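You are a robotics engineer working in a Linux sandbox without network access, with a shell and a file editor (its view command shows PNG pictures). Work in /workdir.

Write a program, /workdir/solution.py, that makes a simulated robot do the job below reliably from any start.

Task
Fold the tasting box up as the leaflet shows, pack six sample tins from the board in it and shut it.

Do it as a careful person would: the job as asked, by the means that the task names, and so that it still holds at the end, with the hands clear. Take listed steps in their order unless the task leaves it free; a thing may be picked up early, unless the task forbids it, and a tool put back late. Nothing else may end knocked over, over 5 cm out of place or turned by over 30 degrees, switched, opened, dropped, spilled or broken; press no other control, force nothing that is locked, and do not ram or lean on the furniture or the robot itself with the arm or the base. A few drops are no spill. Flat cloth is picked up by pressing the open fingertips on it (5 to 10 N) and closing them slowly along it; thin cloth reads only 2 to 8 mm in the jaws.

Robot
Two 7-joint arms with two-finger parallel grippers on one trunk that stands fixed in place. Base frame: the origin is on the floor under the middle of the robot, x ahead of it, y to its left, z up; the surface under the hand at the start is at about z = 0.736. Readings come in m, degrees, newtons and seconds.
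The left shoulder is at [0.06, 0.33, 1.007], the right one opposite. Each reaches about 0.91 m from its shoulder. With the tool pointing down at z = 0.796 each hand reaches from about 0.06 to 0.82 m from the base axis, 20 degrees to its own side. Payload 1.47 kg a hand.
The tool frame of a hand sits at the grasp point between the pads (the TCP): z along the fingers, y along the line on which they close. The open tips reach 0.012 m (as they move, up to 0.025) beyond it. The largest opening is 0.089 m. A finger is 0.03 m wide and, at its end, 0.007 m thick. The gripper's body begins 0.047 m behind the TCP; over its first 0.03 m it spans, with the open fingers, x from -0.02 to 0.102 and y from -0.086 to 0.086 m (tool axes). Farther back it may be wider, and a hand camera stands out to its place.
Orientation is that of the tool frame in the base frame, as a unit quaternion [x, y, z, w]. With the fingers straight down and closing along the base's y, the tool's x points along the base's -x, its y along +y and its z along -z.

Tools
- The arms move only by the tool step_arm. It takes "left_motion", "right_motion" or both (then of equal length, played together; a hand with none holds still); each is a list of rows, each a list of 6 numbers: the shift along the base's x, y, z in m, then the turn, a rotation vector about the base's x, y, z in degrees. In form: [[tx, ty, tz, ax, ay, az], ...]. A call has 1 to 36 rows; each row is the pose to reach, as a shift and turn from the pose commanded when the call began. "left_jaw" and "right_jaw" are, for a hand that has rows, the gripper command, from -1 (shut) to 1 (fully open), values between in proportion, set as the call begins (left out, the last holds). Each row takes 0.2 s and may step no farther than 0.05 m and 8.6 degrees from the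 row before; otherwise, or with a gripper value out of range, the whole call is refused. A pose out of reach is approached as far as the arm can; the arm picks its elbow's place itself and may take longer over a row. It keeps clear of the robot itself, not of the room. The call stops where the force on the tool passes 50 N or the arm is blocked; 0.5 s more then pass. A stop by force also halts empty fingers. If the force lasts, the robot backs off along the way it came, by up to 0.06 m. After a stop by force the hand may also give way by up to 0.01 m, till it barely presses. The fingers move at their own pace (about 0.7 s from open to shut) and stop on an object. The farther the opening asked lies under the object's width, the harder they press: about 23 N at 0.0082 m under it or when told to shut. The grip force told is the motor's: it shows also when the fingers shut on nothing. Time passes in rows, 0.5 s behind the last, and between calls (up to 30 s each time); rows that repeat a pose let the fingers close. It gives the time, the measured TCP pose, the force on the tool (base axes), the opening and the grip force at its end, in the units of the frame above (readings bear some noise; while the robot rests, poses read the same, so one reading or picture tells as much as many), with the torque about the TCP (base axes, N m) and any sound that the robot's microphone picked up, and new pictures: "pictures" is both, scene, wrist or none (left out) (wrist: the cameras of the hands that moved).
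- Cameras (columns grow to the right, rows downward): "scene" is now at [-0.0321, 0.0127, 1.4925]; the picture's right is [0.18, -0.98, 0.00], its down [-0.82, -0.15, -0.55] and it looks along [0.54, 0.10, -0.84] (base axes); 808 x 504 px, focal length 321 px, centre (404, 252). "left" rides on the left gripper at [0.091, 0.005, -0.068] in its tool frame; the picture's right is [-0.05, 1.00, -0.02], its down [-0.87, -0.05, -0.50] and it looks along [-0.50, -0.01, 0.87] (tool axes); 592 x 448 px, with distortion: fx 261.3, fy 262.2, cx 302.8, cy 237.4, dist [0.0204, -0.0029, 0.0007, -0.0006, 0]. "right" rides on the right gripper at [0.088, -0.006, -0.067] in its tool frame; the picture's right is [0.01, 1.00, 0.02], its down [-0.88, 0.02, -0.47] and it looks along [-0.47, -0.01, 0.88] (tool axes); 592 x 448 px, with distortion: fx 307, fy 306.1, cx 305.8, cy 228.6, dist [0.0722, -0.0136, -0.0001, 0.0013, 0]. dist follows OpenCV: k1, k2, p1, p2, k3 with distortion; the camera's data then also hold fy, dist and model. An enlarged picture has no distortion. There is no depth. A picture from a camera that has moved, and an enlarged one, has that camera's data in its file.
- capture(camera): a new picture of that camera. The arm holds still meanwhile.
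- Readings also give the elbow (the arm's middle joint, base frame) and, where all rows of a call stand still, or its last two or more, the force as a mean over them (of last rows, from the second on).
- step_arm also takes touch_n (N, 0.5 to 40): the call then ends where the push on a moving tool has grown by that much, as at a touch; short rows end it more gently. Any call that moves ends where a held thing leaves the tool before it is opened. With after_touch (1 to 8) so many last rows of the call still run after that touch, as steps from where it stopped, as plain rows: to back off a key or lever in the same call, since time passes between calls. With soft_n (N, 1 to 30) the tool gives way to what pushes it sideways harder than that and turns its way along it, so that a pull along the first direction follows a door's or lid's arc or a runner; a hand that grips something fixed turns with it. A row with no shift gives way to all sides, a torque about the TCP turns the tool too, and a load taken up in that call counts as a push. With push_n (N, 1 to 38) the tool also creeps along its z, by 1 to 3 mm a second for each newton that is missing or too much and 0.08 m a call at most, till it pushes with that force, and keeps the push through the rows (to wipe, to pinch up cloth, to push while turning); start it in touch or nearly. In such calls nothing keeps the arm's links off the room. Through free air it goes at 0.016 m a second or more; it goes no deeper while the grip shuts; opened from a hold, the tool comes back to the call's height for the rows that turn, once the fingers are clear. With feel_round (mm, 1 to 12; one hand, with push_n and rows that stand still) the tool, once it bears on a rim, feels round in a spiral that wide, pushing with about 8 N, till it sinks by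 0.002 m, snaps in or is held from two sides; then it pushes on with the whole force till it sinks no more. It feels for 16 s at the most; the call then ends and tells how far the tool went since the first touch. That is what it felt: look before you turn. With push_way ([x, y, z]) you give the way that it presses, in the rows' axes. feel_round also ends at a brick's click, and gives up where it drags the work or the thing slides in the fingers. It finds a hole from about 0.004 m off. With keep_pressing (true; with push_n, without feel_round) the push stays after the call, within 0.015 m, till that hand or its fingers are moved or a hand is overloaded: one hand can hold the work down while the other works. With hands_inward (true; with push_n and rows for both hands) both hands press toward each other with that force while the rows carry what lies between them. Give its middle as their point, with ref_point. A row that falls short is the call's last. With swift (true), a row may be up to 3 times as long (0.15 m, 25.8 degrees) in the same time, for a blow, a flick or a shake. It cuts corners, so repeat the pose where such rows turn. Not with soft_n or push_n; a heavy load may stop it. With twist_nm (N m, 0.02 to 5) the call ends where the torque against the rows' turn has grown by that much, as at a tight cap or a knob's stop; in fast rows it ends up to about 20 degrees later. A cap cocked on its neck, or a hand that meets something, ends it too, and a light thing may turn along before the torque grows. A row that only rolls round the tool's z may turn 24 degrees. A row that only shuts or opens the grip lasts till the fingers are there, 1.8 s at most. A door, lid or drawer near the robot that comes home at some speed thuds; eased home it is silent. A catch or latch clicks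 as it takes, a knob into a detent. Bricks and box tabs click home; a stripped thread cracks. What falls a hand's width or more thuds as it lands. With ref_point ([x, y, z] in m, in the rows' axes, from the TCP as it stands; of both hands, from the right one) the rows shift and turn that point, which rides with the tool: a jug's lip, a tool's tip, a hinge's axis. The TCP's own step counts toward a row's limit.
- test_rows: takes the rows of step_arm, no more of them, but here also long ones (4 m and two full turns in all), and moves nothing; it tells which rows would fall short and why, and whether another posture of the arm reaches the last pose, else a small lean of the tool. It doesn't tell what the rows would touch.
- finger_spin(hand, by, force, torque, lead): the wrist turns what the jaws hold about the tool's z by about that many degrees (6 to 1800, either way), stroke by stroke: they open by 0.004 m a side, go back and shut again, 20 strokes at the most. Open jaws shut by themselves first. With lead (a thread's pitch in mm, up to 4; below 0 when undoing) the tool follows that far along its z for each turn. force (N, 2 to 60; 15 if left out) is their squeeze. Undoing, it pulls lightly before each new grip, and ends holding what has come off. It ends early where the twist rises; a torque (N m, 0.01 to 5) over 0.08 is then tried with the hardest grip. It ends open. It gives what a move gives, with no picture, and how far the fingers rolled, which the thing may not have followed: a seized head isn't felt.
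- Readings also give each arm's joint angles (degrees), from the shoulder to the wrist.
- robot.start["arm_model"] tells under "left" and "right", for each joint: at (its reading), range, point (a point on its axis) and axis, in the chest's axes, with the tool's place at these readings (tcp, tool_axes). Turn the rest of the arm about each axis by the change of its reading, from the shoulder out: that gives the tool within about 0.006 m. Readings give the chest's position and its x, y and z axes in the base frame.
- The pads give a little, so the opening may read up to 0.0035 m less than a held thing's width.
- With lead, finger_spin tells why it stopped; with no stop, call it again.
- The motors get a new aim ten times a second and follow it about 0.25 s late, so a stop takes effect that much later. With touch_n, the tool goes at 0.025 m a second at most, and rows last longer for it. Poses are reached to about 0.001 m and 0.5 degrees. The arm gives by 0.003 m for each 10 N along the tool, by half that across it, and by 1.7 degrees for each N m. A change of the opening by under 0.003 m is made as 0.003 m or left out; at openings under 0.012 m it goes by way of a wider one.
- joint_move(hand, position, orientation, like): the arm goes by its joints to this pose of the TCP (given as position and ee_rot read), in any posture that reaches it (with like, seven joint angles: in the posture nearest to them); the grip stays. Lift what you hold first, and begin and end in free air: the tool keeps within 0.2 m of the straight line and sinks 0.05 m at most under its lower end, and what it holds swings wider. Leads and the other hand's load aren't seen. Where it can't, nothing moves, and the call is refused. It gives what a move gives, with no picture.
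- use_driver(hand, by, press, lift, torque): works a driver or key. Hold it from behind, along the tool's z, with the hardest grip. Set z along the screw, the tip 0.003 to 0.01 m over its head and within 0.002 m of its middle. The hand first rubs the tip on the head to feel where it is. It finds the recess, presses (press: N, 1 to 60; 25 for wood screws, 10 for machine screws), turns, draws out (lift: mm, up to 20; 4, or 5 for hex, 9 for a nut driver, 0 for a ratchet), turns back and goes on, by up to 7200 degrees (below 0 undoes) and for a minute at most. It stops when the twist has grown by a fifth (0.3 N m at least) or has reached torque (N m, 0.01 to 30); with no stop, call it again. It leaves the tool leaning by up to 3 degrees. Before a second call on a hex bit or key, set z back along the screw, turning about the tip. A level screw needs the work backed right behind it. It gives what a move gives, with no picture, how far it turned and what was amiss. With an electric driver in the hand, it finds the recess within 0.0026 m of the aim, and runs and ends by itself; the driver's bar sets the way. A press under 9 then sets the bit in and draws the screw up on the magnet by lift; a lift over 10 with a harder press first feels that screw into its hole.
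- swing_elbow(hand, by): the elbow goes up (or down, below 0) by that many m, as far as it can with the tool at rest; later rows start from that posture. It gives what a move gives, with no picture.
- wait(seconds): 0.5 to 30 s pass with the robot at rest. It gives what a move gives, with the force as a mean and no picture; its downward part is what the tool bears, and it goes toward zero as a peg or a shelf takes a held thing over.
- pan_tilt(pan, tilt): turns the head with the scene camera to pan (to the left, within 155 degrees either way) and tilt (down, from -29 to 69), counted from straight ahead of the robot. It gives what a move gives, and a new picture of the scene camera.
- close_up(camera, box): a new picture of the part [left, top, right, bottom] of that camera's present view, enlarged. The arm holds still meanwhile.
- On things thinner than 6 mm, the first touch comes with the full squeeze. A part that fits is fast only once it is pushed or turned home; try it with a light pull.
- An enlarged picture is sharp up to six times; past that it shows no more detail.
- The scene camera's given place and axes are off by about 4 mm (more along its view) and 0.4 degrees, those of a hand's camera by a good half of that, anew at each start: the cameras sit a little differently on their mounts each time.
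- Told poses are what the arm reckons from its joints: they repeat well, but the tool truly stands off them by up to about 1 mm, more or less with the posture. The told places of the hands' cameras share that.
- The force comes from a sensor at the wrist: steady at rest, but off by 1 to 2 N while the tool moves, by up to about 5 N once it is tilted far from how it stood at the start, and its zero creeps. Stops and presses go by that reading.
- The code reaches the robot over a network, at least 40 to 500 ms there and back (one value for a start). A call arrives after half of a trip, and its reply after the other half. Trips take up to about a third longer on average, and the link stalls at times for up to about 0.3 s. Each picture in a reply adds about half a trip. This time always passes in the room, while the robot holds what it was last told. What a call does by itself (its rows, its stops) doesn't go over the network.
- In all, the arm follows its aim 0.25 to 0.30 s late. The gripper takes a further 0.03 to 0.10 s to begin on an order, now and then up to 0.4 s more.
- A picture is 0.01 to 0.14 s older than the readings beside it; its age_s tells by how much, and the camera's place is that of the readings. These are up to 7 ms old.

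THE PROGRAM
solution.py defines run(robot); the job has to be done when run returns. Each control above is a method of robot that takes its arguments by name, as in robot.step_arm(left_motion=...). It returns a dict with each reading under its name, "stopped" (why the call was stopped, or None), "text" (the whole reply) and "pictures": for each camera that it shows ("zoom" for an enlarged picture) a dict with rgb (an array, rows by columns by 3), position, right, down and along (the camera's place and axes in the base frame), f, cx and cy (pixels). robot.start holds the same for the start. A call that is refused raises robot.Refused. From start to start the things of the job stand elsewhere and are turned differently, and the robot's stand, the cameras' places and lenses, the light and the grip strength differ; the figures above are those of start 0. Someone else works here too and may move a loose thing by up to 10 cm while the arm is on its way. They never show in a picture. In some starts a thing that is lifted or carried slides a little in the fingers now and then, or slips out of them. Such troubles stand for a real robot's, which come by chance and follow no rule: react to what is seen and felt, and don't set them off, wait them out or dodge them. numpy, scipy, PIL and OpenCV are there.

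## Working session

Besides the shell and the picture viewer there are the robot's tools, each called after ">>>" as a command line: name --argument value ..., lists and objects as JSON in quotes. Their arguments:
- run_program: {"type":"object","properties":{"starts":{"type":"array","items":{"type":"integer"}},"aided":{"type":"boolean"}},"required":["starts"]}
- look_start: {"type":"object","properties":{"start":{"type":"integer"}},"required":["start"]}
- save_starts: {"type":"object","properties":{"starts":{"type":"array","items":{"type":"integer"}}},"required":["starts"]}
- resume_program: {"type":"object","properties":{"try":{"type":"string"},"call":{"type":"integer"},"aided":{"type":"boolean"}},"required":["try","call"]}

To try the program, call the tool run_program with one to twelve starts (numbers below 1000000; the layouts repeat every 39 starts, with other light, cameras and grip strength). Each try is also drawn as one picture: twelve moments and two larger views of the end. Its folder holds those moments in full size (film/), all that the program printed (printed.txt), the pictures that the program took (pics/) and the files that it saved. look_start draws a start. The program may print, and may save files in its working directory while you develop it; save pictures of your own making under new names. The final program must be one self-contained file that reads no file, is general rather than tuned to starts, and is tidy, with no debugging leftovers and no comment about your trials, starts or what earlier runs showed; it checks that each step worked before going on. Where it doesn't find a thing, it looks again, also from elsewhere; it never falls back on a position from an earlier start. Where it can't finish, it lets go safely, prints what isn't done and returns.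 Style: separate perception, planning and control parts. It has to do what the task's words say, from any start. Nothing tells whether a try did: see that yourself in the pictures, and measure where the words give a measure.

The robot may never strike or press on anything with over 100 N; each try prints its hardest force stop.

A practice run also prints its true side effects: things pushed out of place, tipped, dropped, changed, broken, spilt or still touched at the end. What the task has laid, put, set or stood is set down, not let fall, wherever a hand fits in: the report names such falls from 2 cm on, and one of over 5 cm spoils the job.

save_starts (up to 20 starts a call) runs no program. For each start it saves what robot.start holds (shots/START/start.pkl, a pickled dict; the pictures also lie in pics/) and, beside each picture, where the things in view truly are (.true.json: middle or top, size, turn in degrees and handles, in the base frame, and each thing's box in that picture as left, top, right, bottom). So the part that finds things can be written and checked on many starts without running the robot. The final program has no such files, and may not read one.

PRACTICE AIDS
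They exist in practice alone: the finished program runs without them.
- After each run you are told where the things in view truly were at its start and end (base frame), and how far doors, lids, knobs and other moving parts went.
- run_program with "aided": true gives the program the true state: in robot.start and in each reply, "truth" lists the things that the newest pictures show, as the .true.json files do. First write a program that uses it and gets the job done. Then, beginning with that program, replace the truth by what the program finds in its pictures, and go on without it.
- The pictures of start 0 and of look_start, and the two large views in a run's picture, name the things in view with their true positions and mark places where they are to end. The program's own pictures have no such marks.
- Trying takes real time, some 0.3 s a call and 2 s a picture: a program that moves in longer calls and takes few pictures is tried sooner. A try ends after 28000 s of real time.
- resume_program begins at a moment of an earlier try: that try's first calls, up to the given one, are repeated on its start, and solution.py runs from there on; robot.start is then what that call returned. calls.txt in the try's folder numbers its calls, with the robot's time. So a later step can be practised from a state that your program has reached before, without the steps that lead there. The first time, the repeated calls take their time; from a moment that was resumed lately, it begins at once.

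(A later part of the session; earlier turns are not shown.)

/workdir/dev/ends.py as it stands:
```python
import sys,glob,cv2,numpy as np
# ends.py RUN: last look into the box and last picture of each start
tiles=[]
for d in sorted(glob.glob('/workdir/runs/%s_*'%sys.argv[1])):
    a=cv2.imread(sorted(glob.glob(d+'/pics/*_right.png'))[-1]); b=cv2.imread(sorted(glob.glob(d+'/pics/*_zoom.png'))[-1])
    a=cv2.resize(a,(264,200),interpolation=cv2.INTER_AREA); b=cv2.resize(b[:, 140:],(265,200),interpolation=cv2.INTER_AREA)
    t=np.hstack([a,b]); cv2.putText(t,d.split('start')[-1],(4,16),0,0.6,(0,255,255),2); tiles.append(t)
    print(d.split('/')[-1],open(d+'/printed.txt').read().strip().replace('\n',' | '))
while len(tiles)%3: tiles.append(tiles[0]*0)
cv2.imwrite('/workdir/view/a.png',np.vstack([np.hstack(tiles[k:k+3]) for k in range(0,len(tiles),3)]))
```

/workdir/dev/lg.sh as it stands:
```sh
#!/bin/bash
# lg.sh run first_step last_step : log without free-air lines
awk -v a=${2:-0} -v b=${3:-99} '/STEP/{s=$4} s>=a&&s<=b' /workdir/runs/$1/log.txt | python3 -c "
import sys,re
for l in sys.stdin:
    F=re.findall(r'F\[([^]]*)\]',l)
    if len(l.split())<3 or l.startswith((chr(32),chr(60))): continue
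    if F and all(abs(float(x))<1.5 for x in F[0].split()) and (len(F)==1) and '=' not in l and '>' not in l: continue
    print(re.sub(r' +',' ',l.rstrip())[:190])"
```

>>> run_program --starts '[174,177,178,182,187,189]' --aided true

```text
start 174: the program ran to its end; ended at 717 s after 416 calls; force stops 0; side effects: none; picture: runs/096_start174/film.png
truly, at the start (base frame, m): tasting box middle [0.545, 0.224, 0.748], turned -22.0 degrees; sample tin middle [0.522, -0.025, 0.767], turned -119.0 degrees; tasting box inside top [0.545, 0.225, 0.75], turned -22.0 degrees; sample tin middle [0.541, -0.141, 0.767], turned -60.0 degrees; sample tin middle [0.491, -0.088, 0.767], turned 31.0 degrees; sample tin middle [0.422, 0.023, 0.767], turned 158.0 degrees; sample tin middle [0.401, -0.083, 0.767], turned 174.0 degrees; sample tin middle [0.592, -0.032, 0.767], turned -42.0 degrees; board middle [0.497, -0.059, 0.752], turned -113.0 degrees; tasting box left front ear middle [0.406, 0.178, 0.748], turned to -0.0 degrees (shut 90.0, open 0.0); tasting box left side middle [0.442, 0.266, 0.748], turned to 0.0 degrees (shut 90.0, open 0.0); tasting box front wall middle [0.509, 0.137, 0.748], turned to -0.0 degrees (shut 90.0, open 0.0); tasting box wall top middle [0.499, 0.112, 0.748], turned to -0.0 degrees (shut 90.0, open 0.0); tasting box inner wall middle [0.489, 0.087, 0.748], turned to 0.0 degrees (shut 90.0, open 0.0); tasting box left back ear middle [0.477, 0.351, 0.748], turned to 0.0 degrees (shut 90.0, open 0.0); burr spring middle [0.482, -0.373, 0.753], turned -47.0 degrees
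truly, at the end (base frame, m): tasting box middle [0.438, 0.176, 0.748], turned -14.0 degrees; sample tin middle [0.494, 0.191, 0.76], turned 148.0 degrees; tasting box inside top [0.438, 0.177, 0.75], turned -14.0 degrees; sample tin middle [0.395, 0.218, 0.76], turned -119.0 degrees; sample tin middle [0.444, 0.206, 0.76], turned -51.0 degrees; sample tin middle [0.481, 0.14, 0.76], turned 21.0 degrees; sample tin middle [0.38, 0.166, 0.76], turned 164.0 degrees; sample tin middle [0.429, 0.154, 0.76], turned -69.0 degrees; ring burr middle [0.536, -0.417, 0.756], turned -43.0 degrees; copper hopper middle [0.677, -0.379, 0.764], turned -75.0 degrees; cone burr middle [0.59, -0.476, 0.76], turned -143.0 degrees; burr spring middle [0.482, -0.373, 0.753], turned -47.0 degrees; napkin middle [0.515, 0.757, 0.766], its own corners [[0.515, 0.755, 0.747], [0.556, 0.673, 0.762], [0.582, 0.734, 0.747], [0.437, 0.871, 0.778]], 25% lying open; tasting box back wall middle [0.455, 0.244, 0.773], turned to 87.3 degrees (shut 90.0, open 0.0); tasting box right back ear middle [0.512, 0.225, 0.773], turned to 89.4 degrees (shut 90.0, open 0.0); tasting box left back ear middle [0.397, 0.254, 0.772], turned to 89.4 degrees (shut 90.0, open 0.0)
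truly, parts that move: tasting box left front ear turns from 90 (shut) to 0 (open) degrees: -0 at the start, -73.9 to 92.1 on the way, 89.6 at the end; tasting box left side turns from 90 (shut) to 0 (open) degrees: 0 at the start, 0 to 159.6 on the way, 90 at the end; tasting box front wall turns from 90 (shut) to 0 (open) degrees: -0 at the start, -0 to 90.6 on the way, 89.4 at the end; tasting box wall top turns from 90 (shut) to 0 (open) degrees: -0 at the start, -0.1 to 97.7 on the way, 92.2 at the end; tasting box inner wall turns from 90 (shut) to 0 (open) degrees: 0 at the start, 0 to 108.7 on the way, 87 at the end; tasting box left back ear turns from 90 (shut) to 0 (open) degrees: 0 at the start, -73.8 to 90 on the way, 89.4 at the end; tasting box left lid wing turns from 90 (shut) to 0 (open) degrees: 0 at the start, 0 to 159.2 on the way, 91.3 at the end; tasting box lid flap turns from 90 (shut) to 0 (open) degrees: 0 at the start, 0 to 137.6 on the way, 87.3 at the end
done
Lfe=90 Ls=90 fw=89 top=92 in=87 Lbe=89 Lw=91 tuck=87 lid=92 bw=87 Rs=90 Rbe=89 Rfe=90 Rw=92

start 177: the program ran to its end; ended at 867 s after 456 calls; force stops 0; side effects: none; picture: runs/096_start177/film.png
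truly, at the start (base frame, m): tasting box middle [0.428, 0.338, 0.735], turned -81.0 degrees; sample tin middle [0.613, 0.092, 0.753], turned 163.0 degrees; tasting box inside top [0.43, 0.338, 0.736], turned -81.0 degrees; sample tin middle [0.535, 0.118, 0.753], turned -142.0 degrees; sample tin middle [0.466, -0.024, 0.753], turned -50.0 degrees; sample tin middle [0.549, 0.016, 0.753], turned -27.0 degrees; sample tin middle [0.439, 0.082, 0.753], turned 106.0 degrees; sample tin middle [0.624, 0.006, 0.753], turned 7.0 degrees; tasting box back wall middle [0.52, 0.352, 0.735], turned to -0.0 degrees (shut 90.0, open 0.0); tasting box lid middle [0.607, 0.366, 0.735], turned to -0.0 degrees (shut 90.0, open 0.0); tasting box left lid wing middle [0.595, 0.465, 0.735], turned to 0.0 degrees (shut 90.0, open 0.0); tasting box left back ear middle [0.503, 0.461, 0.735], turned to 0.0 degrees (shut 90.0, open 0.0); tasting box right lid wing middle [0.625, 0.267, 0.735], turned to 0.0 degrees (shut 90.0, open 0.0); tasting box right back ear middle [0.536, 0.243, 0.735], turned to 0.0 degrees (shut 90.0, open 0.0); tasting box lid flap middle [0.69, 0.378, 0.735], turned to 0.0 degrees (shut 90.0, open 0.0); tasting box left side middle [0.411, 0.447, 0.735], turned to -0.0 degrees (shut 90.0, open 0.0)
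truly, at the end (base frame, m): tasting box middle [0.394, 0.222, 0.735], turned -15.0 degrees; sample tin middle [0.451, 0.238, 0.746], turned 97.0 degrees; tasting box inside top [0.394, 0.224, 0.736], turned -15.0 degrees; sample tin middle [0.336, 0.216, 0.746], turned 144.0 degrees; sample tin middle [0.388, 0.198, 0.746], turned 19.0 degrees; ring burr middle [0.665, -0.299, 0.743], turned -104.0 degrees; cone burr middle [0.731, -0.329, 0.748], turned -57.0 degrees; burr spring middle [0.72, -0.262, 0.739], turned -121.0 degrees; tasting box right back ear middle [0.468, 0.27, 0.759], turned to 89.4 degrees (shut 90.0, open 0.0); tasting box back wall middle [0.412, 0.29, 0.759], turned to 87.4 degrees (shut 90.0, open 0.0); tasting box left back ear middle [0.353, 0.302, 0.759], turned to 89.4 degrees (shut 90.0, open 0.0); tasting box lid middle [0.396, 0.229, 0.783], turned to 92.8 degrees (shut 90.0, open 0.0); tasting box right lid wing middle [0.474, 0.205, 0.765], turned to 91.0 degrees (shut 90.0, open 0.0); copper hopper middle [0.866, -0.29, 0.751], turned -19.0 degrees; box leaflet middle [0.866, 0.342, 0.866], turned -71.0 degrees; tasting box right side middle [0.477, 0.2, 0.759], turned to 89.5 degrees (shut 90.0, open 0.0)
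truly, parts that move: tasting box back wall turns from 90 (shut) to 0 (open) degrees: -0 at the start, -0.1 to 90.5 on the way, 87.4 at the end; tasting box lid turns from 90 (shut) to 0 (open) degrees: -0 at the start, -0.4 to 92.8 on the way, 92.8 at the end; tasting box left lid wing turns from 90 (shut) to 0 (open) degrees: 0 at the start, 0 to 159.4 on the way, 91 at the end; tasting box left back ear turns from 90 (shut) to 0 (open) degrees: 0 at the start, -75.4 to 90 on the way, 89.4 at the end; tasting box right lid wing turns from 90 (shut) to 0 (open) degrees: 0 at the start, 0 to 157 on the way, 91 at the end; tasting box right back ear turns from 90 (shut) to 0 (open) degrees: 0 at the start, -75.2 to 90 on the way, 89.4 at the end; tasting box lid flap turns from 90 (shut) to 0 (open) degrees: 0 at the start, 0 to 138.6 on the way, 86.8 at the end; tasting box left side turns from 90 (shut) to 0 (open) degrees: -0 at the start, -0 to 160 on the way, 89.6 at the end
a tin slipped out of the fingers; looking for it
done
bw=87 lid=93 Lw=91 Lbe=89 Rw=91 Rbe=89 tuck=87 Ls=90 Lfe=90 fw=89 top=92 Rs=90 in=87 Rfe=90

start 178: the program ran to its end; ended at 841 s after 434 calls; force stops 0; side effects: none; picture: runs/096_start178/film.png
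truly, at the start (base frame, m): tasting box middle [0.419, 0.236, 0.745], turned -94.0 degrees; sample tin middle [0.389, 0.051, 0.764], turned -117.0 degrees; tasting box inside top [0.421, 0.236, 0.746], turned -94.0 degrees; sample tin middle [0.537, 0.011, 0.764], turned 153.0 degrees; sample tin middle [0.355, -0.047, 0.764], turned -120.0 degrees; sample tin middle [0.505, -0.092, 0.764], turned -77.0 degrees; sample tin middle [0.406, -0.047, 0.764], turned 88.0 degrees; sample tin middle [0.429, 0.012, 0.764], turned -89.0 degrees; board middle [0.441, -0.017, 0.749], turned -106.0 degrees; tasting box front wall middle [0.326, 0.243, 0.745], turned to -0.0 degrees (shut 90.0, open 0.0); tasting box right back ear middle [0.504, 0.119, 0.745], turned to 0.0 degrees (shut 90.0, open 0.0); tasting box wall top middle [0.299, 0.244, 0.745], turned to -0.0 degrees (shut 90.0, open 0.0); tasting box right side middle [0.412, 0.126, 0.745], turned to 0.0 degrees (shut 90.0, open 0.0); tasting box left side middle [0.427, 0.346, 0.745], turned to 0.0 degrees (shut 90.0, open 0.0); tasting box left front ear middle [0.332, 0.353, 0.745], turned to -0.0 degrees (shut 90.0, open 0.0); tasting box inner wall middle [0.272, 0.246, 0.745], turned to 0.0 degrees (shut 90.0, open 0.0)
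truly, at the end (base frame, m): tasting box middle [0.414, 0.197, 0.745], turned -9.0 degrees; sample tin middle [0.468, 0.22, 0.756], turned -121.0 degrees; tasting box inside top [0.415, 0.199, 0.746], turned -9.0 degrees; sample tin middle [0.368, 0.235, 0.756], turned 149.0 degrees; sample tin middle [0.419, 0.227, 0.756], turned -74.0 degrees; sample tin middle [0.462, 0.165, 0.756], turned 56.0 degrees; sample tin middle [0.36, 0.181, 0.756], turned -123.0 degrees; sample tin middle [0.412, 0.175, 0.756], turned -80.0 degrees; burr spring middle [0.549, -0.326, 0.749], turned -26.0 degrees; cone burr middle [0.639, -0.422, 0.757], turned -117.0 degrees; ring burr middle [0.504, -0.428, 0.752], turned -102.0 degrees; copper hopper middle [0.704, -0.374, 0.762], turned -69.0 degrees; box leaflet middle [0.799, 0.391, 0.876], turned -81.0 degrees; tasting box right back ear middle [0.484, 0.253, 0.769], turned to 89.4 degrees (shut 90.0, open 0.0); tasting box back wall middle [0.425, 0.267, 0.769], turned to 87.3 degrees (shut 90.0, open 0.0); tasting box left back ear middle [0.366, 0.272, 0.769], turned to 89.4 degrees (shut 90.0, open 0.0)
truly, parts that move: tasting box front wall turns from 90 (shut) to 0 (open) degrees: -0 at the start, -0 to 90.7 on the way, 89.4 at the end; tasting box right back ear turns from 90 (shut) to 0 (open) degrees: 0 at the start, -76.1 to 90 on the way, 89.4 at the end; tasting box wall top turns from 90 (shut) to 0 (open) degrees: -0 at the start, -0.1 to 97 on the way, 92.5 at the end; tasting box right side turns from 90 (shut) to 0 (open) degrees: 0 at the start, 0 to 160.2 on the way, 89.6 at the end; tasting box left side turns from 90 (shut) to 0 (open) degrees: 0 at the start, 0 to 160 on the way, 89.7 at the end; tasting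 box left front ear turns from 90 (shut) to 0 (open) degrees: -0 at the start, -75.1 to 91 on the way, 89.6 at the end; tasting box inner wall turns from 90 (shut) to 0 (open) degrees: 0 at the start, 0 to 109.1 on the way, 86.6 at the end; tasting box left back ear turns from 90 (shut) to 0 (open) degrees: 0 at the start, -75 to 90 on the way, 89.4 at the end
done
fw=89 Rbe=89 top=92 Rs=90 Ls=90 Lfe=90 in=87 Lbe=89 Lw=92 bw=87 Rfe=90 lid=92 tuck=87 Rw=92

start 182: the program ran to its end; ended at 834 s after 435 calls; force stops 0; side effects: none; picture: runs/096_start182/film.png
truly, at the start (base frame, m): tasting box middle [0.649, 0.114, 0.736], turned 37.0 degrees; sample tin middle [0.504, -0.103, 0.754], turned 46.0 degrees; tasting box inside top [0.648, 0.115, 0.737], turned 37.0 degrees; sample tin middle [0.575, -0.193, 0.754], turned -37.0 degrees; sample tin middle [0.58, -0.131, 0.754], turned 142.0 degrees; sample tin middle [0.489, -0.217, 0.754], turned -109.0 degrees; sample tin middle [0.657, -0.145, 0.754], turned 18.0 degrees; sample tin middle [0.635, -0.248, 0.754], turned 141.0 degrees; tasting box left back ear middle [0.505, 0.122, 0.736], turned to 0.0 degrees (shut 90.0, open 0.0); tasting box left lid wing middle [0.459, 0.202, 0.736], turned to 0.0 degrees (shut 90.0, open 0.0); tasting box left side middle [0.561, 0.048, 0.736], turned to 0.0 degrees (shut 90.0, open 0.0); board middle [0.564, -0.174, 0.739], turned -96.0 degrees; ring burr middle [0.525, -0.519, 0.744], turned -94.0 degrees; tasting box back wall middle [0.593, 0.189, 0.736], turned to -0.0 degrees (shut 90.0, open 0.0); burr spring middle [0.458, -0.509, 0.74], turned -43.0 degrees; tasting box lid middle [0.541, 0.259, 0.736], turned to 0.0 degrees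 (shut 90.0, open 0.0)
truly, at the end (base frame, m): tasting box middle [0.576, 0.04, 0.736], turned 5.0 degrees; sample tin middle [0.624, 0.073, 0.748], turned 57.0 degrees; tasting box inside top [0.576, 0.042, 0.737], turned 5.0 degrees; sample tin middle [0.522, 0.065, 0.748], turned 162.0 degrees; sample tin middle [0.573, 0.069, 0.748], turned 28.0 degrees; ring burr middle [0.525, -0.519, 0.744], turned -94.0 degrees; napkin middle [0.678, 0.641, 0.753], its own corners [[0.677, 0.639, 0.735], [0.705, 0.552, 0.749], [0.74, 0.609, 0.735], [0.618, 0.766, 0.765]], 25% lying open; burr spring middle [0.458, -0.509, 0.74], turned -43.0 degrees; copper hopper middle [0.635, -0.585, 0.753], turned -80.0 degrees; cone burr middle [0.541, -0.588, 0.749], turned -93.0 degrees; board middle [0.564, -0.174, 0.739], turned -96.0 degrees; tasting box wall top middle [0.582, -0.026, 0.784], turned to 89.7 degrees (shut 90.0, open 0.0)
truly, parts that move: tasting box left back ear turns from 90 (shut) to 0 (open) degrees: 0 at the start, -74.1 to 90 on the way, 89.4 at the end; tasting box left lid wing turns from 90 (shut) to 0 (open) degrees: 0 at the start, 0 to 158.6 on the way, 91.8 at the end; tasting box left side turns from 90 (shut) to 0 (open) degrees: 0 at the start, 0 to 159.4 on the way, 90.3 at the end; tasting box back wall turns from 90 (shut) to 0 (open) degrees: -0 at the start, -0.1 to 90.5 on the way, 87.3 at the end; tasting box lid turns from 90 (shut) to 0 (open) degrees: 0 at the start, -0.2 to 92.6 on the way, 92.4 at the end; tasting box lid flap turns from 90 (shut) to 0 (open) degrees: 0 at the start, 0 to 136.7 on the way, 87.1 at the end; tasting box right lid wing turns from 90 (shut) to 0 (open) degrees: 0 at the start, 0 to 160.3 on the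 way, 91.9 at the end; tasting box front wall turns from 90 (shut) to 0 (open) degrees: -0 at the start, -0 to 90.6 on the way, 89.4 at the end
done
Lbe=89 Lw=92 Ls=90 bw=87 lid=92 tuck=87 Rw=92 fw=89 Rs=89 top=90 Rfe=90 Rbe=89 in=89 Lfe=90

start 187: the program ran to its end; ended at 871 s after 503 calls; force stops 0; side effects: none; picture: runs/096_start187/film.png
truly, at the start (base frame, m): tasting box middle [0.554, 0.264, 0.746], turned -88.0 degrees; sample tin middle [0.504, 0.068, 0.764], turned 163.0 degrees; tasting box inside top [0.556, 0.264, 0.747], turned -88.0 degrees; sample tin middle [0.588, 0.015, 0.764], turned 140.0 degrees; sample tin middle [0.641, -0.058, 0.764], turned -13.0 degrees; sample tin middle [0.56, -0.052, 0.764], turned 152.0 degrees; sample tin middle [0.639, 0.018, 0.764], turned -82.0 degrees; sample tin middle [0.492, -0.001, 0.764], turned -28.0 degrees; tasting box front wall middle [0.461, 0.261, 0.746], turned to -0.0 degrees (shut 90.0, open 0.0); tasting box wall top middle [0.434, 0.26, 0.746], turned to -0.0 degrees (shut 90.0, open 0.0); tasting box inner wall middle [0.407, 0.259, 0.746], turned to 0.0 degrees (shut 90.0, open 0.0); tasting box left front ear middle [0.455, 0.371, 0.746], turned to -0.0 degrees (shut 90.0, open 0.0); tasting box right front ear middle [0.463, 0.15, 0.746], turned to -0.0 degrees (shut 90.0, open 0.0); tasting box left side middle [0.55, 0.375, 0.746], turned to 0.0 degrees (shut 90.0, open 0.0); tasting box right side middle [0.558, 0.154, 0.746], turned to 0.0 degrees (shut 90.0, open 0.0); tasting box back wall middle [0.648, 0.268, 0.746], turned to -0.0 degrees (shut 90.0, open 0.0)
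truly, at the end (base frame, m): tasting box middle [0.467, 0.193, 0.746], turned -3.0 degrees; sample tin middle [0.518, 0.22, 0.757], turned 157.0 degrees; tasting box inside top [0.467, 0.195, 0.747], turned -3.0 degrees; sample tin middle [0.516, 0.167, 0.757], turned 133.0 degrees; sample tin middle [0.412, 0.174, 0.757], turned 154.0 degrees; burr spring middle [0.635, -0.313, 0.75], turned -53.0 degrees; ring burr middle [0.669, -0.366, 0.753], turned -84.0 degrees; cone burr middle [0.721, -0.425, 0.759], turned -104.0 degrees; copper hopper middle [0.806, -0.36, 0.762], turned -101.0 degrees; tasting box right back ear middle [0.53, 0.256, 0.77], turned to 89.4 degrees (shut 90.0, open 0.0); tasting box back wall middle [0.471, 0.263, 0.77], turned to 87.3 degrees (shut 90.0, open 0.0); napkin middle [0.508, 0.794, 0.763], its own corners [[0.509, 0.792, 0.745], [0.559, 0.716, 0.76], [0.578, 0.779, 0.745], [0.417, 0.898, 0.775]], 25% lying open; tasting box left back ear middle [0.411, 0.263, 0.77], turned to 89.4 degrees (shut 90.0, open 0.0); tasting box lid middle [0.467, 0.201, 0.794], turned to 92.4 degrees (shut 90.0, open 0.0); tasting box right lid wing middle [0.548, 0.193, 0.776], turned to 90.9 degrees (shut 90.0, open 0.0); tasting box right side middle [0.553, 0.188, 0.77], turned to 89.5 degrees (shut 90.0, open 0.0)
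truly, parts that move: tasting box front wall turns from 90 (shut) to 0 (open) degrees: -0 at the start, -0 to 90.7 on the way, 89.4 at the end; tasting box wall top turns from 90 (shut) to 0 (open) degrees: -0 at the start, -0.1 to 97.3 on the way, 92.4 at the end; tasting box inner wall turns from 90 (shut) to 0 (open) degrees: 0 at the start, 0 to 109.6 on the way, 86.7 at the end; tasting box left front ear turns from 90 (shut) to 0 (open) degrees: -0 at the start, -73.8 to 95.1 on the way, 89.6 at the end; tasting box right front ear turns from 90 (shut) to 0 (open) degrees: -0 at the start, -75.5 to 95.3 on the way, 89.6 at the end; tasting box left side turns from 90 (shut) to 0 (open) degrees: 0 at the start, 0 to 159.5 on the way, 90.1 at the end; tasting box right side turns from 90 (shut) to 0 (open) degrees: 0 at the start, 0 to 159.9 on the way, 89.5 at the end; tasting box back wall turns from 90 (shut) to 0 (open) degrees: -0 at the start, -0.1 to 90.5 on the way, 87.3 at the end
the right hand cannot reach its place; trying again
a tin slipped out of the fingers; looking for it
done
fw=89 top=92 in=87 Lfe=90 Rfe=90 Ls=90 Rs=89 bw=87 Lbe=89 Lw=91 Rbe=89 tuck=87 lid=92 Rw=91

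start 189: the program ran to its end; ended at 768 s after 453 calls; force stops 0; side effects: none; picture: runs/096_start189/film.png
truly, at the start (base frame, m): tasting box middle [0.583, 0.244, 0.736], turned -113.0 degrees; sample tin middle [0.551, -0.099, 0.754], turned 96.0 degrees; tasting box inside top [0.585, 0.243, 0.737], turned -113.0 degrees; sample tin middle [0.566, -0.036, 0.754], turned 150.0 degrees; sample tin middle [0.642, -0.058, 0.754], turned 88.0 degrees; sample tin middle [0.484, -0.127, 0.754], turned 58.0 degrees; sample tin middle [0.494, -0.01, 0.754], turned -120.0 degrees; sample tin middle [0.653, -0.141, 0.754], turned -1.0 degrees; board middle [0.57, -0.072, 0.739], turned -99.0 degrees; burr spring middle [0.591, -0.398, 0.741], turned -146.0 degrees; ring burr middle [0.496, -0.441, 0.743], turned -137.0 degrees; tasting box right front ear middle [0.453, 0.178, 0.736], turned to -0.0 degrees (shut 90.0, open 0.0); tasting box inner wall middle [0.447, 0.301, 0.736], turned to -0.0 degrees (shut 90.0, open 0.0); tasting box wall top middle [0.472, 0.29, 0.736], turned to -0.0 degrees (shut 90.0, open 0.0); tasting box front wall middle [0.497, 0.28, 0.736], turned to -0.0 degrees (shut 90.0, open 0.0); tasting box right side middle [0.541, 0.141, 0.736], turned to 0.0 degrees (shut 90.0, open 0.0)
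truly, at the end (base frame, m): tasting box middle [0.508, 0.139, 0.736], turned -19.0 degrees; sample tin middle [0.566, 0.149, 0.748], turned -134.0 degrees; tasting box inside top [0.508, 0.141, 0.737], turned -19.0 degrees; sample tin middle [0.469, 0.184, 0.748], turned 155.0 degrees; sample tin middle [0.547, 0.098, 0.748], turned 71.0 degrees; sample tin middle [0.499, 0.117, 0.748], turned 44.0 degrees; burr spring middle [0.591, -0.398, 0.741], turned -146.0 degrees; ring burr middle [0.496, -0.441, 0.743], turned -137.0 degrees; cone burr middle [0.591, -0.498, 0.748], turned -121.0 degrees; copper hopper middle [0.74, -0.454, 0.751], turned -49.0 degrees; napkin middle [0.68, 0.743, 0.753], its own corners [[0.679, 0.74, 0.735], [0.709, 0.654, 0.749], [0.743, 0.711, 0.735], [0.619, 0.867, 0.765]], 25% lying open; tasting box left back ear middle [0.474, 0.221, 0.76], turned to 89.4 degrees (shut 90.0, open 0.0); tasting box back wall middle [0.531, 0.205, 0.76], turned to 87.5 degrees (shut 90.0, open 0.0); board middle [0.57, -0.072, 0.739], turned -99.0 degrees; tasting box right back ear middle [0.586, 0.182, 0.76], turned to 89.4 degrees (shut 90.0, open 0.0)
truly, parts that move: tasting box right front ear turns from 90 (shut) to 0 (open) degrees: -0 at the start, -74 to 93.7 on the way, 89.6 at the end; tasting box inner wall turns from 90 (shut) to 0 (open) degrees: -0 at the start, -0 to 109 on the way, 86.6 at the end; tasting box wall top turns from 90 (shut) to 0 (open) degrees: -0 at the start, -0.1 to 98.1 on the way, 92.5 at the end; tasting box front wall turns from 90 (shut) to 0 (open) degrees: -0 at the start, -0 to 90.7 on the way, 89.4 at the end; tasting box right side turns from 90 (shut) to 0 (open) degrees: 0 at the start, 0 to 159.5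 on the way, 89.6 at the end; tasting box left front ear turns from 90 (shut) to 0 (open) degrees: -0 at the start, -73.7 to 93.7 on the way, 89.6 at the end; tasting box left side turns from 90 (shut) to 0 (open) degrees: 0 at the start, 0 to 159.4 on the way, 90.1 at the end; tasting box back wall turns from 90 (shut) to 0 (open) degrees: -0 at the start, -0.1 to 90.5 on the way, 87.5 at the end
done
Rfe=90 in=87 top=92 fw=89 Rs=90 Lfe=90 Ls=90 bw=88 Rbe=89 Lbe=89 Lw=92 lid=95 tuck=85 Rw=91
```

```bash
cd /workdir; python3 dev/ends.py 096 >/dev/null; grep -B9 -A1 "cannot reach" runs/096_start187/log.txt | cut -c1-120; for s in 174 177 178 182 187 189; do echo == $s; dev/lg.sh 096_start$s 12 12 | grep "R\[" | grep -v "L\[" | cut -d' ' -f3- | cut -c1-90 | tr '\n' ';'; dev/lg.sh 096_start$s 16 16 | grep "g3\b" | cut -d' ' -f3- | cut -c1-90; dev/lg.sh 096_start$s 10 10 | grep -A3 "L\[40" | tail -3 | cut -d' ' -f6- | tr '\n' ';'; echo; done; dev/lg.sh 096_start189 18 18 | tail -12 | cut -c1-140
```

```text
251 450s STEP 13 fold_wing 1 
252 452s   L[95.7 6.0 154.7] F[0.4 -0.5 -0.1] g0  
253 454s   L[341.2 -11.5 160.8] F[0.0 -0.5 0.3] g0  
254 456s   R[147.0 -40.6 164.4] F[0.0 0.6 -0.1] g0 > right hand out of reach, approached as far as the arm can: row 7 (r
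255 458s   R[145.3 -39.2 182.1] F[-0.2 0.2 -0.7] g0 > right hand out of reach, approached as far as the arm can: row 1 (
256 459s   R[145.0 -38.9 185.7] F[-0.3 -0.2 -1.1] g0 > right hand out of reach, approached as far as the arm can: row 1 
257 460s   R[144.3 -38.4 189.6] F[-0.1 -0.1 -0.6] g0 > right hand out of reach, approached as far as the arm can: row 1 
258 464s   R[-559.7 -153.3 276.4] F[-0.3 -0.1 -0.4] g0  
259 468s   R[150.4 -40.2 162.8] F[-0.3 -0.2 -1.0] g0 > right hand out of reach, approached as far as the arm can: row 13
259 468s SAY the right hand cannot reach its place; trying again 
260 470s   L[341.8 -11.5 181.2] F[0.3 -0.5 0.1] g0  
== 174
R[-14.5 86.5 33.9] F[1.6 -1.1 0.7] g3;R[4.2 86.8 63.7] F[3.7 -1.4 0.4] g3 lid=1 bw=23;R[4.2 86.6 63.2] F[0.3 0.8 0.6] g26 Ls=90 bw=21;R[60.1 0.2 118.0] F[-0.6 1.3 1.2] g0 Lbe=90 bw=89 Rbe=90;R[-84.3 -0.0 24.4] F[0.2 1.0 0.3] g0 Lbe=86 bw=43 Rbe=86;R[-245.7 -86.6 160.5] F[0.3 0.5 -0.1] g0 Rs=89;R[-15.8 86.6 32.1] F[1.0 1.1 0.5] g3 bw=38

== 177
R[5.0 86.9 63.7] F[6.9 0.9 -4.3] g3 bw=21 lid=1;R[59.8 -0.9 117.9] F[-1.3 0.2 0.1] g0 bw=89 Lbe=90 Rbe=90;R[-84.3 -0.1 23.6] F[-0.5 0.2 0.0] g0 bw=43 Lbe=86 Rbe=86;R[-245.0 -88.2 162.0] F[-0.1 0.4 0.1] g0 Ls=89 Rs=89;
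== 178
R[-15.4 86.5 34.5] F[-0.3 -1.7 -0.6] g3;R[3.5 86.4 64.3] F[-0.4 -1.4 2.3] g3 bw=22 lid=1;R[1.8 87.5 61.9] F[-0.8 -0.2 -0.3] g26 bw=20;R[59.7 1.0 117.7] F[-1.6 -0.3 -0.7] g0 Rbe=90 Lbe=90 bw=89;R[-84.3 1.1 24.6] F[-0.7 -0.5 -0.6] g0 Rbe=86 Lbe=86 bw=43;R[-16.0 84.9 34.8] F[-1.2 -0.6 3.3] g3 bw=38
F[8.9 -1.5 -5.0] g26 fw=89 in=63;F[-1.8 0.5 -1.7] g9 fw=90 top=71 in=109;F[-0.2 -0.3 -0.2] g20 top=78 in=101;
== 182
R[-13.8 86.2 34.5] F[-0.7 0.3 -0.5] g3 Ls=90;R[5.5 86.4 64.5] F[0.7 -0.5 2.1] g3 bw=23 lid=1 top=92 in=87;R[3.0 86.6 62.0] F[-0.9 0.5 -0.6] g26 bw=20;R[60.5 0.1 118.3] F[-1.6 0.1 -0.7] g0 Lbe=90 bw=89 top=90 Rbe=90 in=90;R[-84.7 1.2 24.5] F[-1.0 0.3 -0.3] g0 Lbe=86 bw=43 Rbe=86;R[-260.7 3.0 161.2] F[-1.0 0.3 -0.1] g0 Rs=89;R[-14.6 86.2 35.4] F[-0.3 1.2 5.0] g3 Lbe=86 Ls=90 bw=40
F[3.6 0.3 -0.4] g26 top=97 in=62;F[-1.7 4.0 1.7] g9 fw=90 top=71 in=109;F[-0.4 0.3 -0.7] g20 top=79 in=100;
== 187
R[4.4 86.7 64.7] F[1.3 -0.7 1.5] g3 bw=23;R[2.7 86.9 62.1] F[-0.5 -0.0 -0.4] g26 bw=20;R[59.1 -1.0 117.2] F[-1.1 0.0 -0.8] g0 in=87 bw=89 Lbe=90 Rbe=90;R[-85.2 -0.5 23.0] F[0.0 -0.4 -0.7] g0 bw=42 Lbe=86 Rbe=86;R[-257.7 -41.4 160.9] F[-0.5 0.2 -0.9] g0 Rs=89;R[-16.3 85.9 34.5] F[-0.5 -0.1 1.9] g3
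F[4.0 -0.7 -1.2] g26 > stopped in row 1 (right hand): the held thing left the tool; the commanded pose is now the measured one top=96 in=62;F[9.9 -1.3 -4.9] g26;F[4.0 -0.7 -0.3] g9 fw=90 top=71 in=110;
== 189
R[-15.6 86.7 34.3] F[1.6 -2.3 0.4] g3;R[3.2 87.0 64.2] F[3.6 -0.7 2.5] g3 Ls=90 bw=23;R[1.8 87.2 61.8] F[0.6 0.0 0.0] g26 bw=20;R[59.9 0.0 118.4] F[-0.1 0.2 0.3] g0 bw=89 Rbe=90 Lbe=90 lid=1;R[-84.7 -0.2 24.4] F[0.7 0.1 0.2] g0 bw=43 Rbe=86 Lbe=86;R[-238.4 -107.8 161.6] F[0.2 -0.0 0.5] g0 Rs=89;R[-15.8 87.2 33.3] F[0.8 0.3 0.2] g3 bw=39

437 736s L[43.4 0.8 58.2] F[1.1 0.5 1.1] g69 bw=90 lid=59
438 739s R[-64.1 1.2 123.8] F[0.9 0.1 -0.1] g0 Rbe=90 Lbe=90 lid=58
439 741s R[-51.5 0.5 83.5] F[-2.4 0.7 1.9] g0 fw=89 bw=86 Rbe=89 Lbe=89 lid=70 tuck=103
440 744s L[41.6 0.6 45.3] F[2.2 2.2 4.9] g70 R[-56.8 0.5 53.8] F[1.6 -0.5 6.4] g0 bw=86 lid=81 tuck=102
441 745s L[39.9 0.3 43.6] F[0.6 -0.1 2.9] g70 R[-105.5 0.6 66.3] F[0.7 0.1 0.2] g0 bw=87 lid=82 tuck=93
442 748s L[38.7 0.8 30.9] F[-0.4 3.6 9.5] g71 bw=88 lid=95 tuck=85
443 752s L[38.6 0.7 30.9] F[-0.4 3.3 9.4] g71 R[-105.9 1.4 65.7] F[1.1 0.3 0.2] g0
444 755s L[38.5 1.0 81.5] F[-0.4 0.3 -0.1] g69 bw=88
452 768s angle {'lid': 90}
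452 768s SAY done
452 768s END
452 768s SAY Rfe=90 in=87 top=92 fw=89 Rs=90 Lfe=90 Ls=90 bw=88 Rbe=89 Lbe=89 Lw=92 lid=95 tuck=85 Rw=91
```

View /workdir/view/a.png

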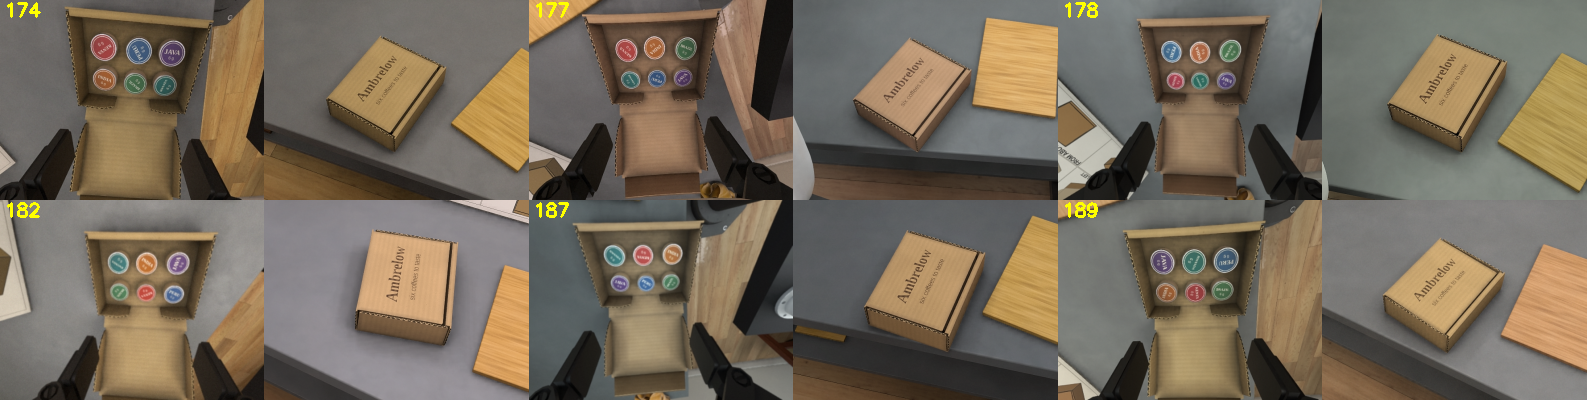

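```bash
cd /workdir && ls && ls src && wc -l src/*.py && cat dev/build.sh
```

```text
__pycache__
bak
dev
pics
runs
shots
solution.py
src
start0
view
a_geometry.py
b_perception.py
c_planning.py
c_ways.py
d_control.py
e_job.py
  235 src/a_geometry.py
  456 src/b_perception.py
  121 src/c_planning.py
  283 src/c_ways.py
  184 src/d_control.py
  582 src/e_job.py
 1861 total
#!/bin/bash
# build.sh [last step] [retry 0/1] [run dir, first step]   |  build.sh final
cd /workdir; cat src/a_geometry.py src/b_perception.py src/c_planning.py src/c_ways.py src/d_control.py src/e_job.py > solution.py; cp solution.py dev/full.py
if [ "$1" != final ]; then
  st="(0,None)"; [ -n "$3" ] && st=$(grep "^([0-9]*, ($4," runs/$3/states.txt | tail -1) && echo "resume $(ls -d runs/$3) at call $(echo $st | cut -d, -f1 | tr -d '(')"
  echo -e "\n\nLAST=${1:-99}; RETRY=${2:-0}; FIRST,STATE=$st" >> solution.py; cat dev/spy.py >> solution.py
fi
cp solution.py bak/$(date +%d_%H%M%S).py; python3 -m py_compile solution.py || echo SYNTAX ERROR; date
```

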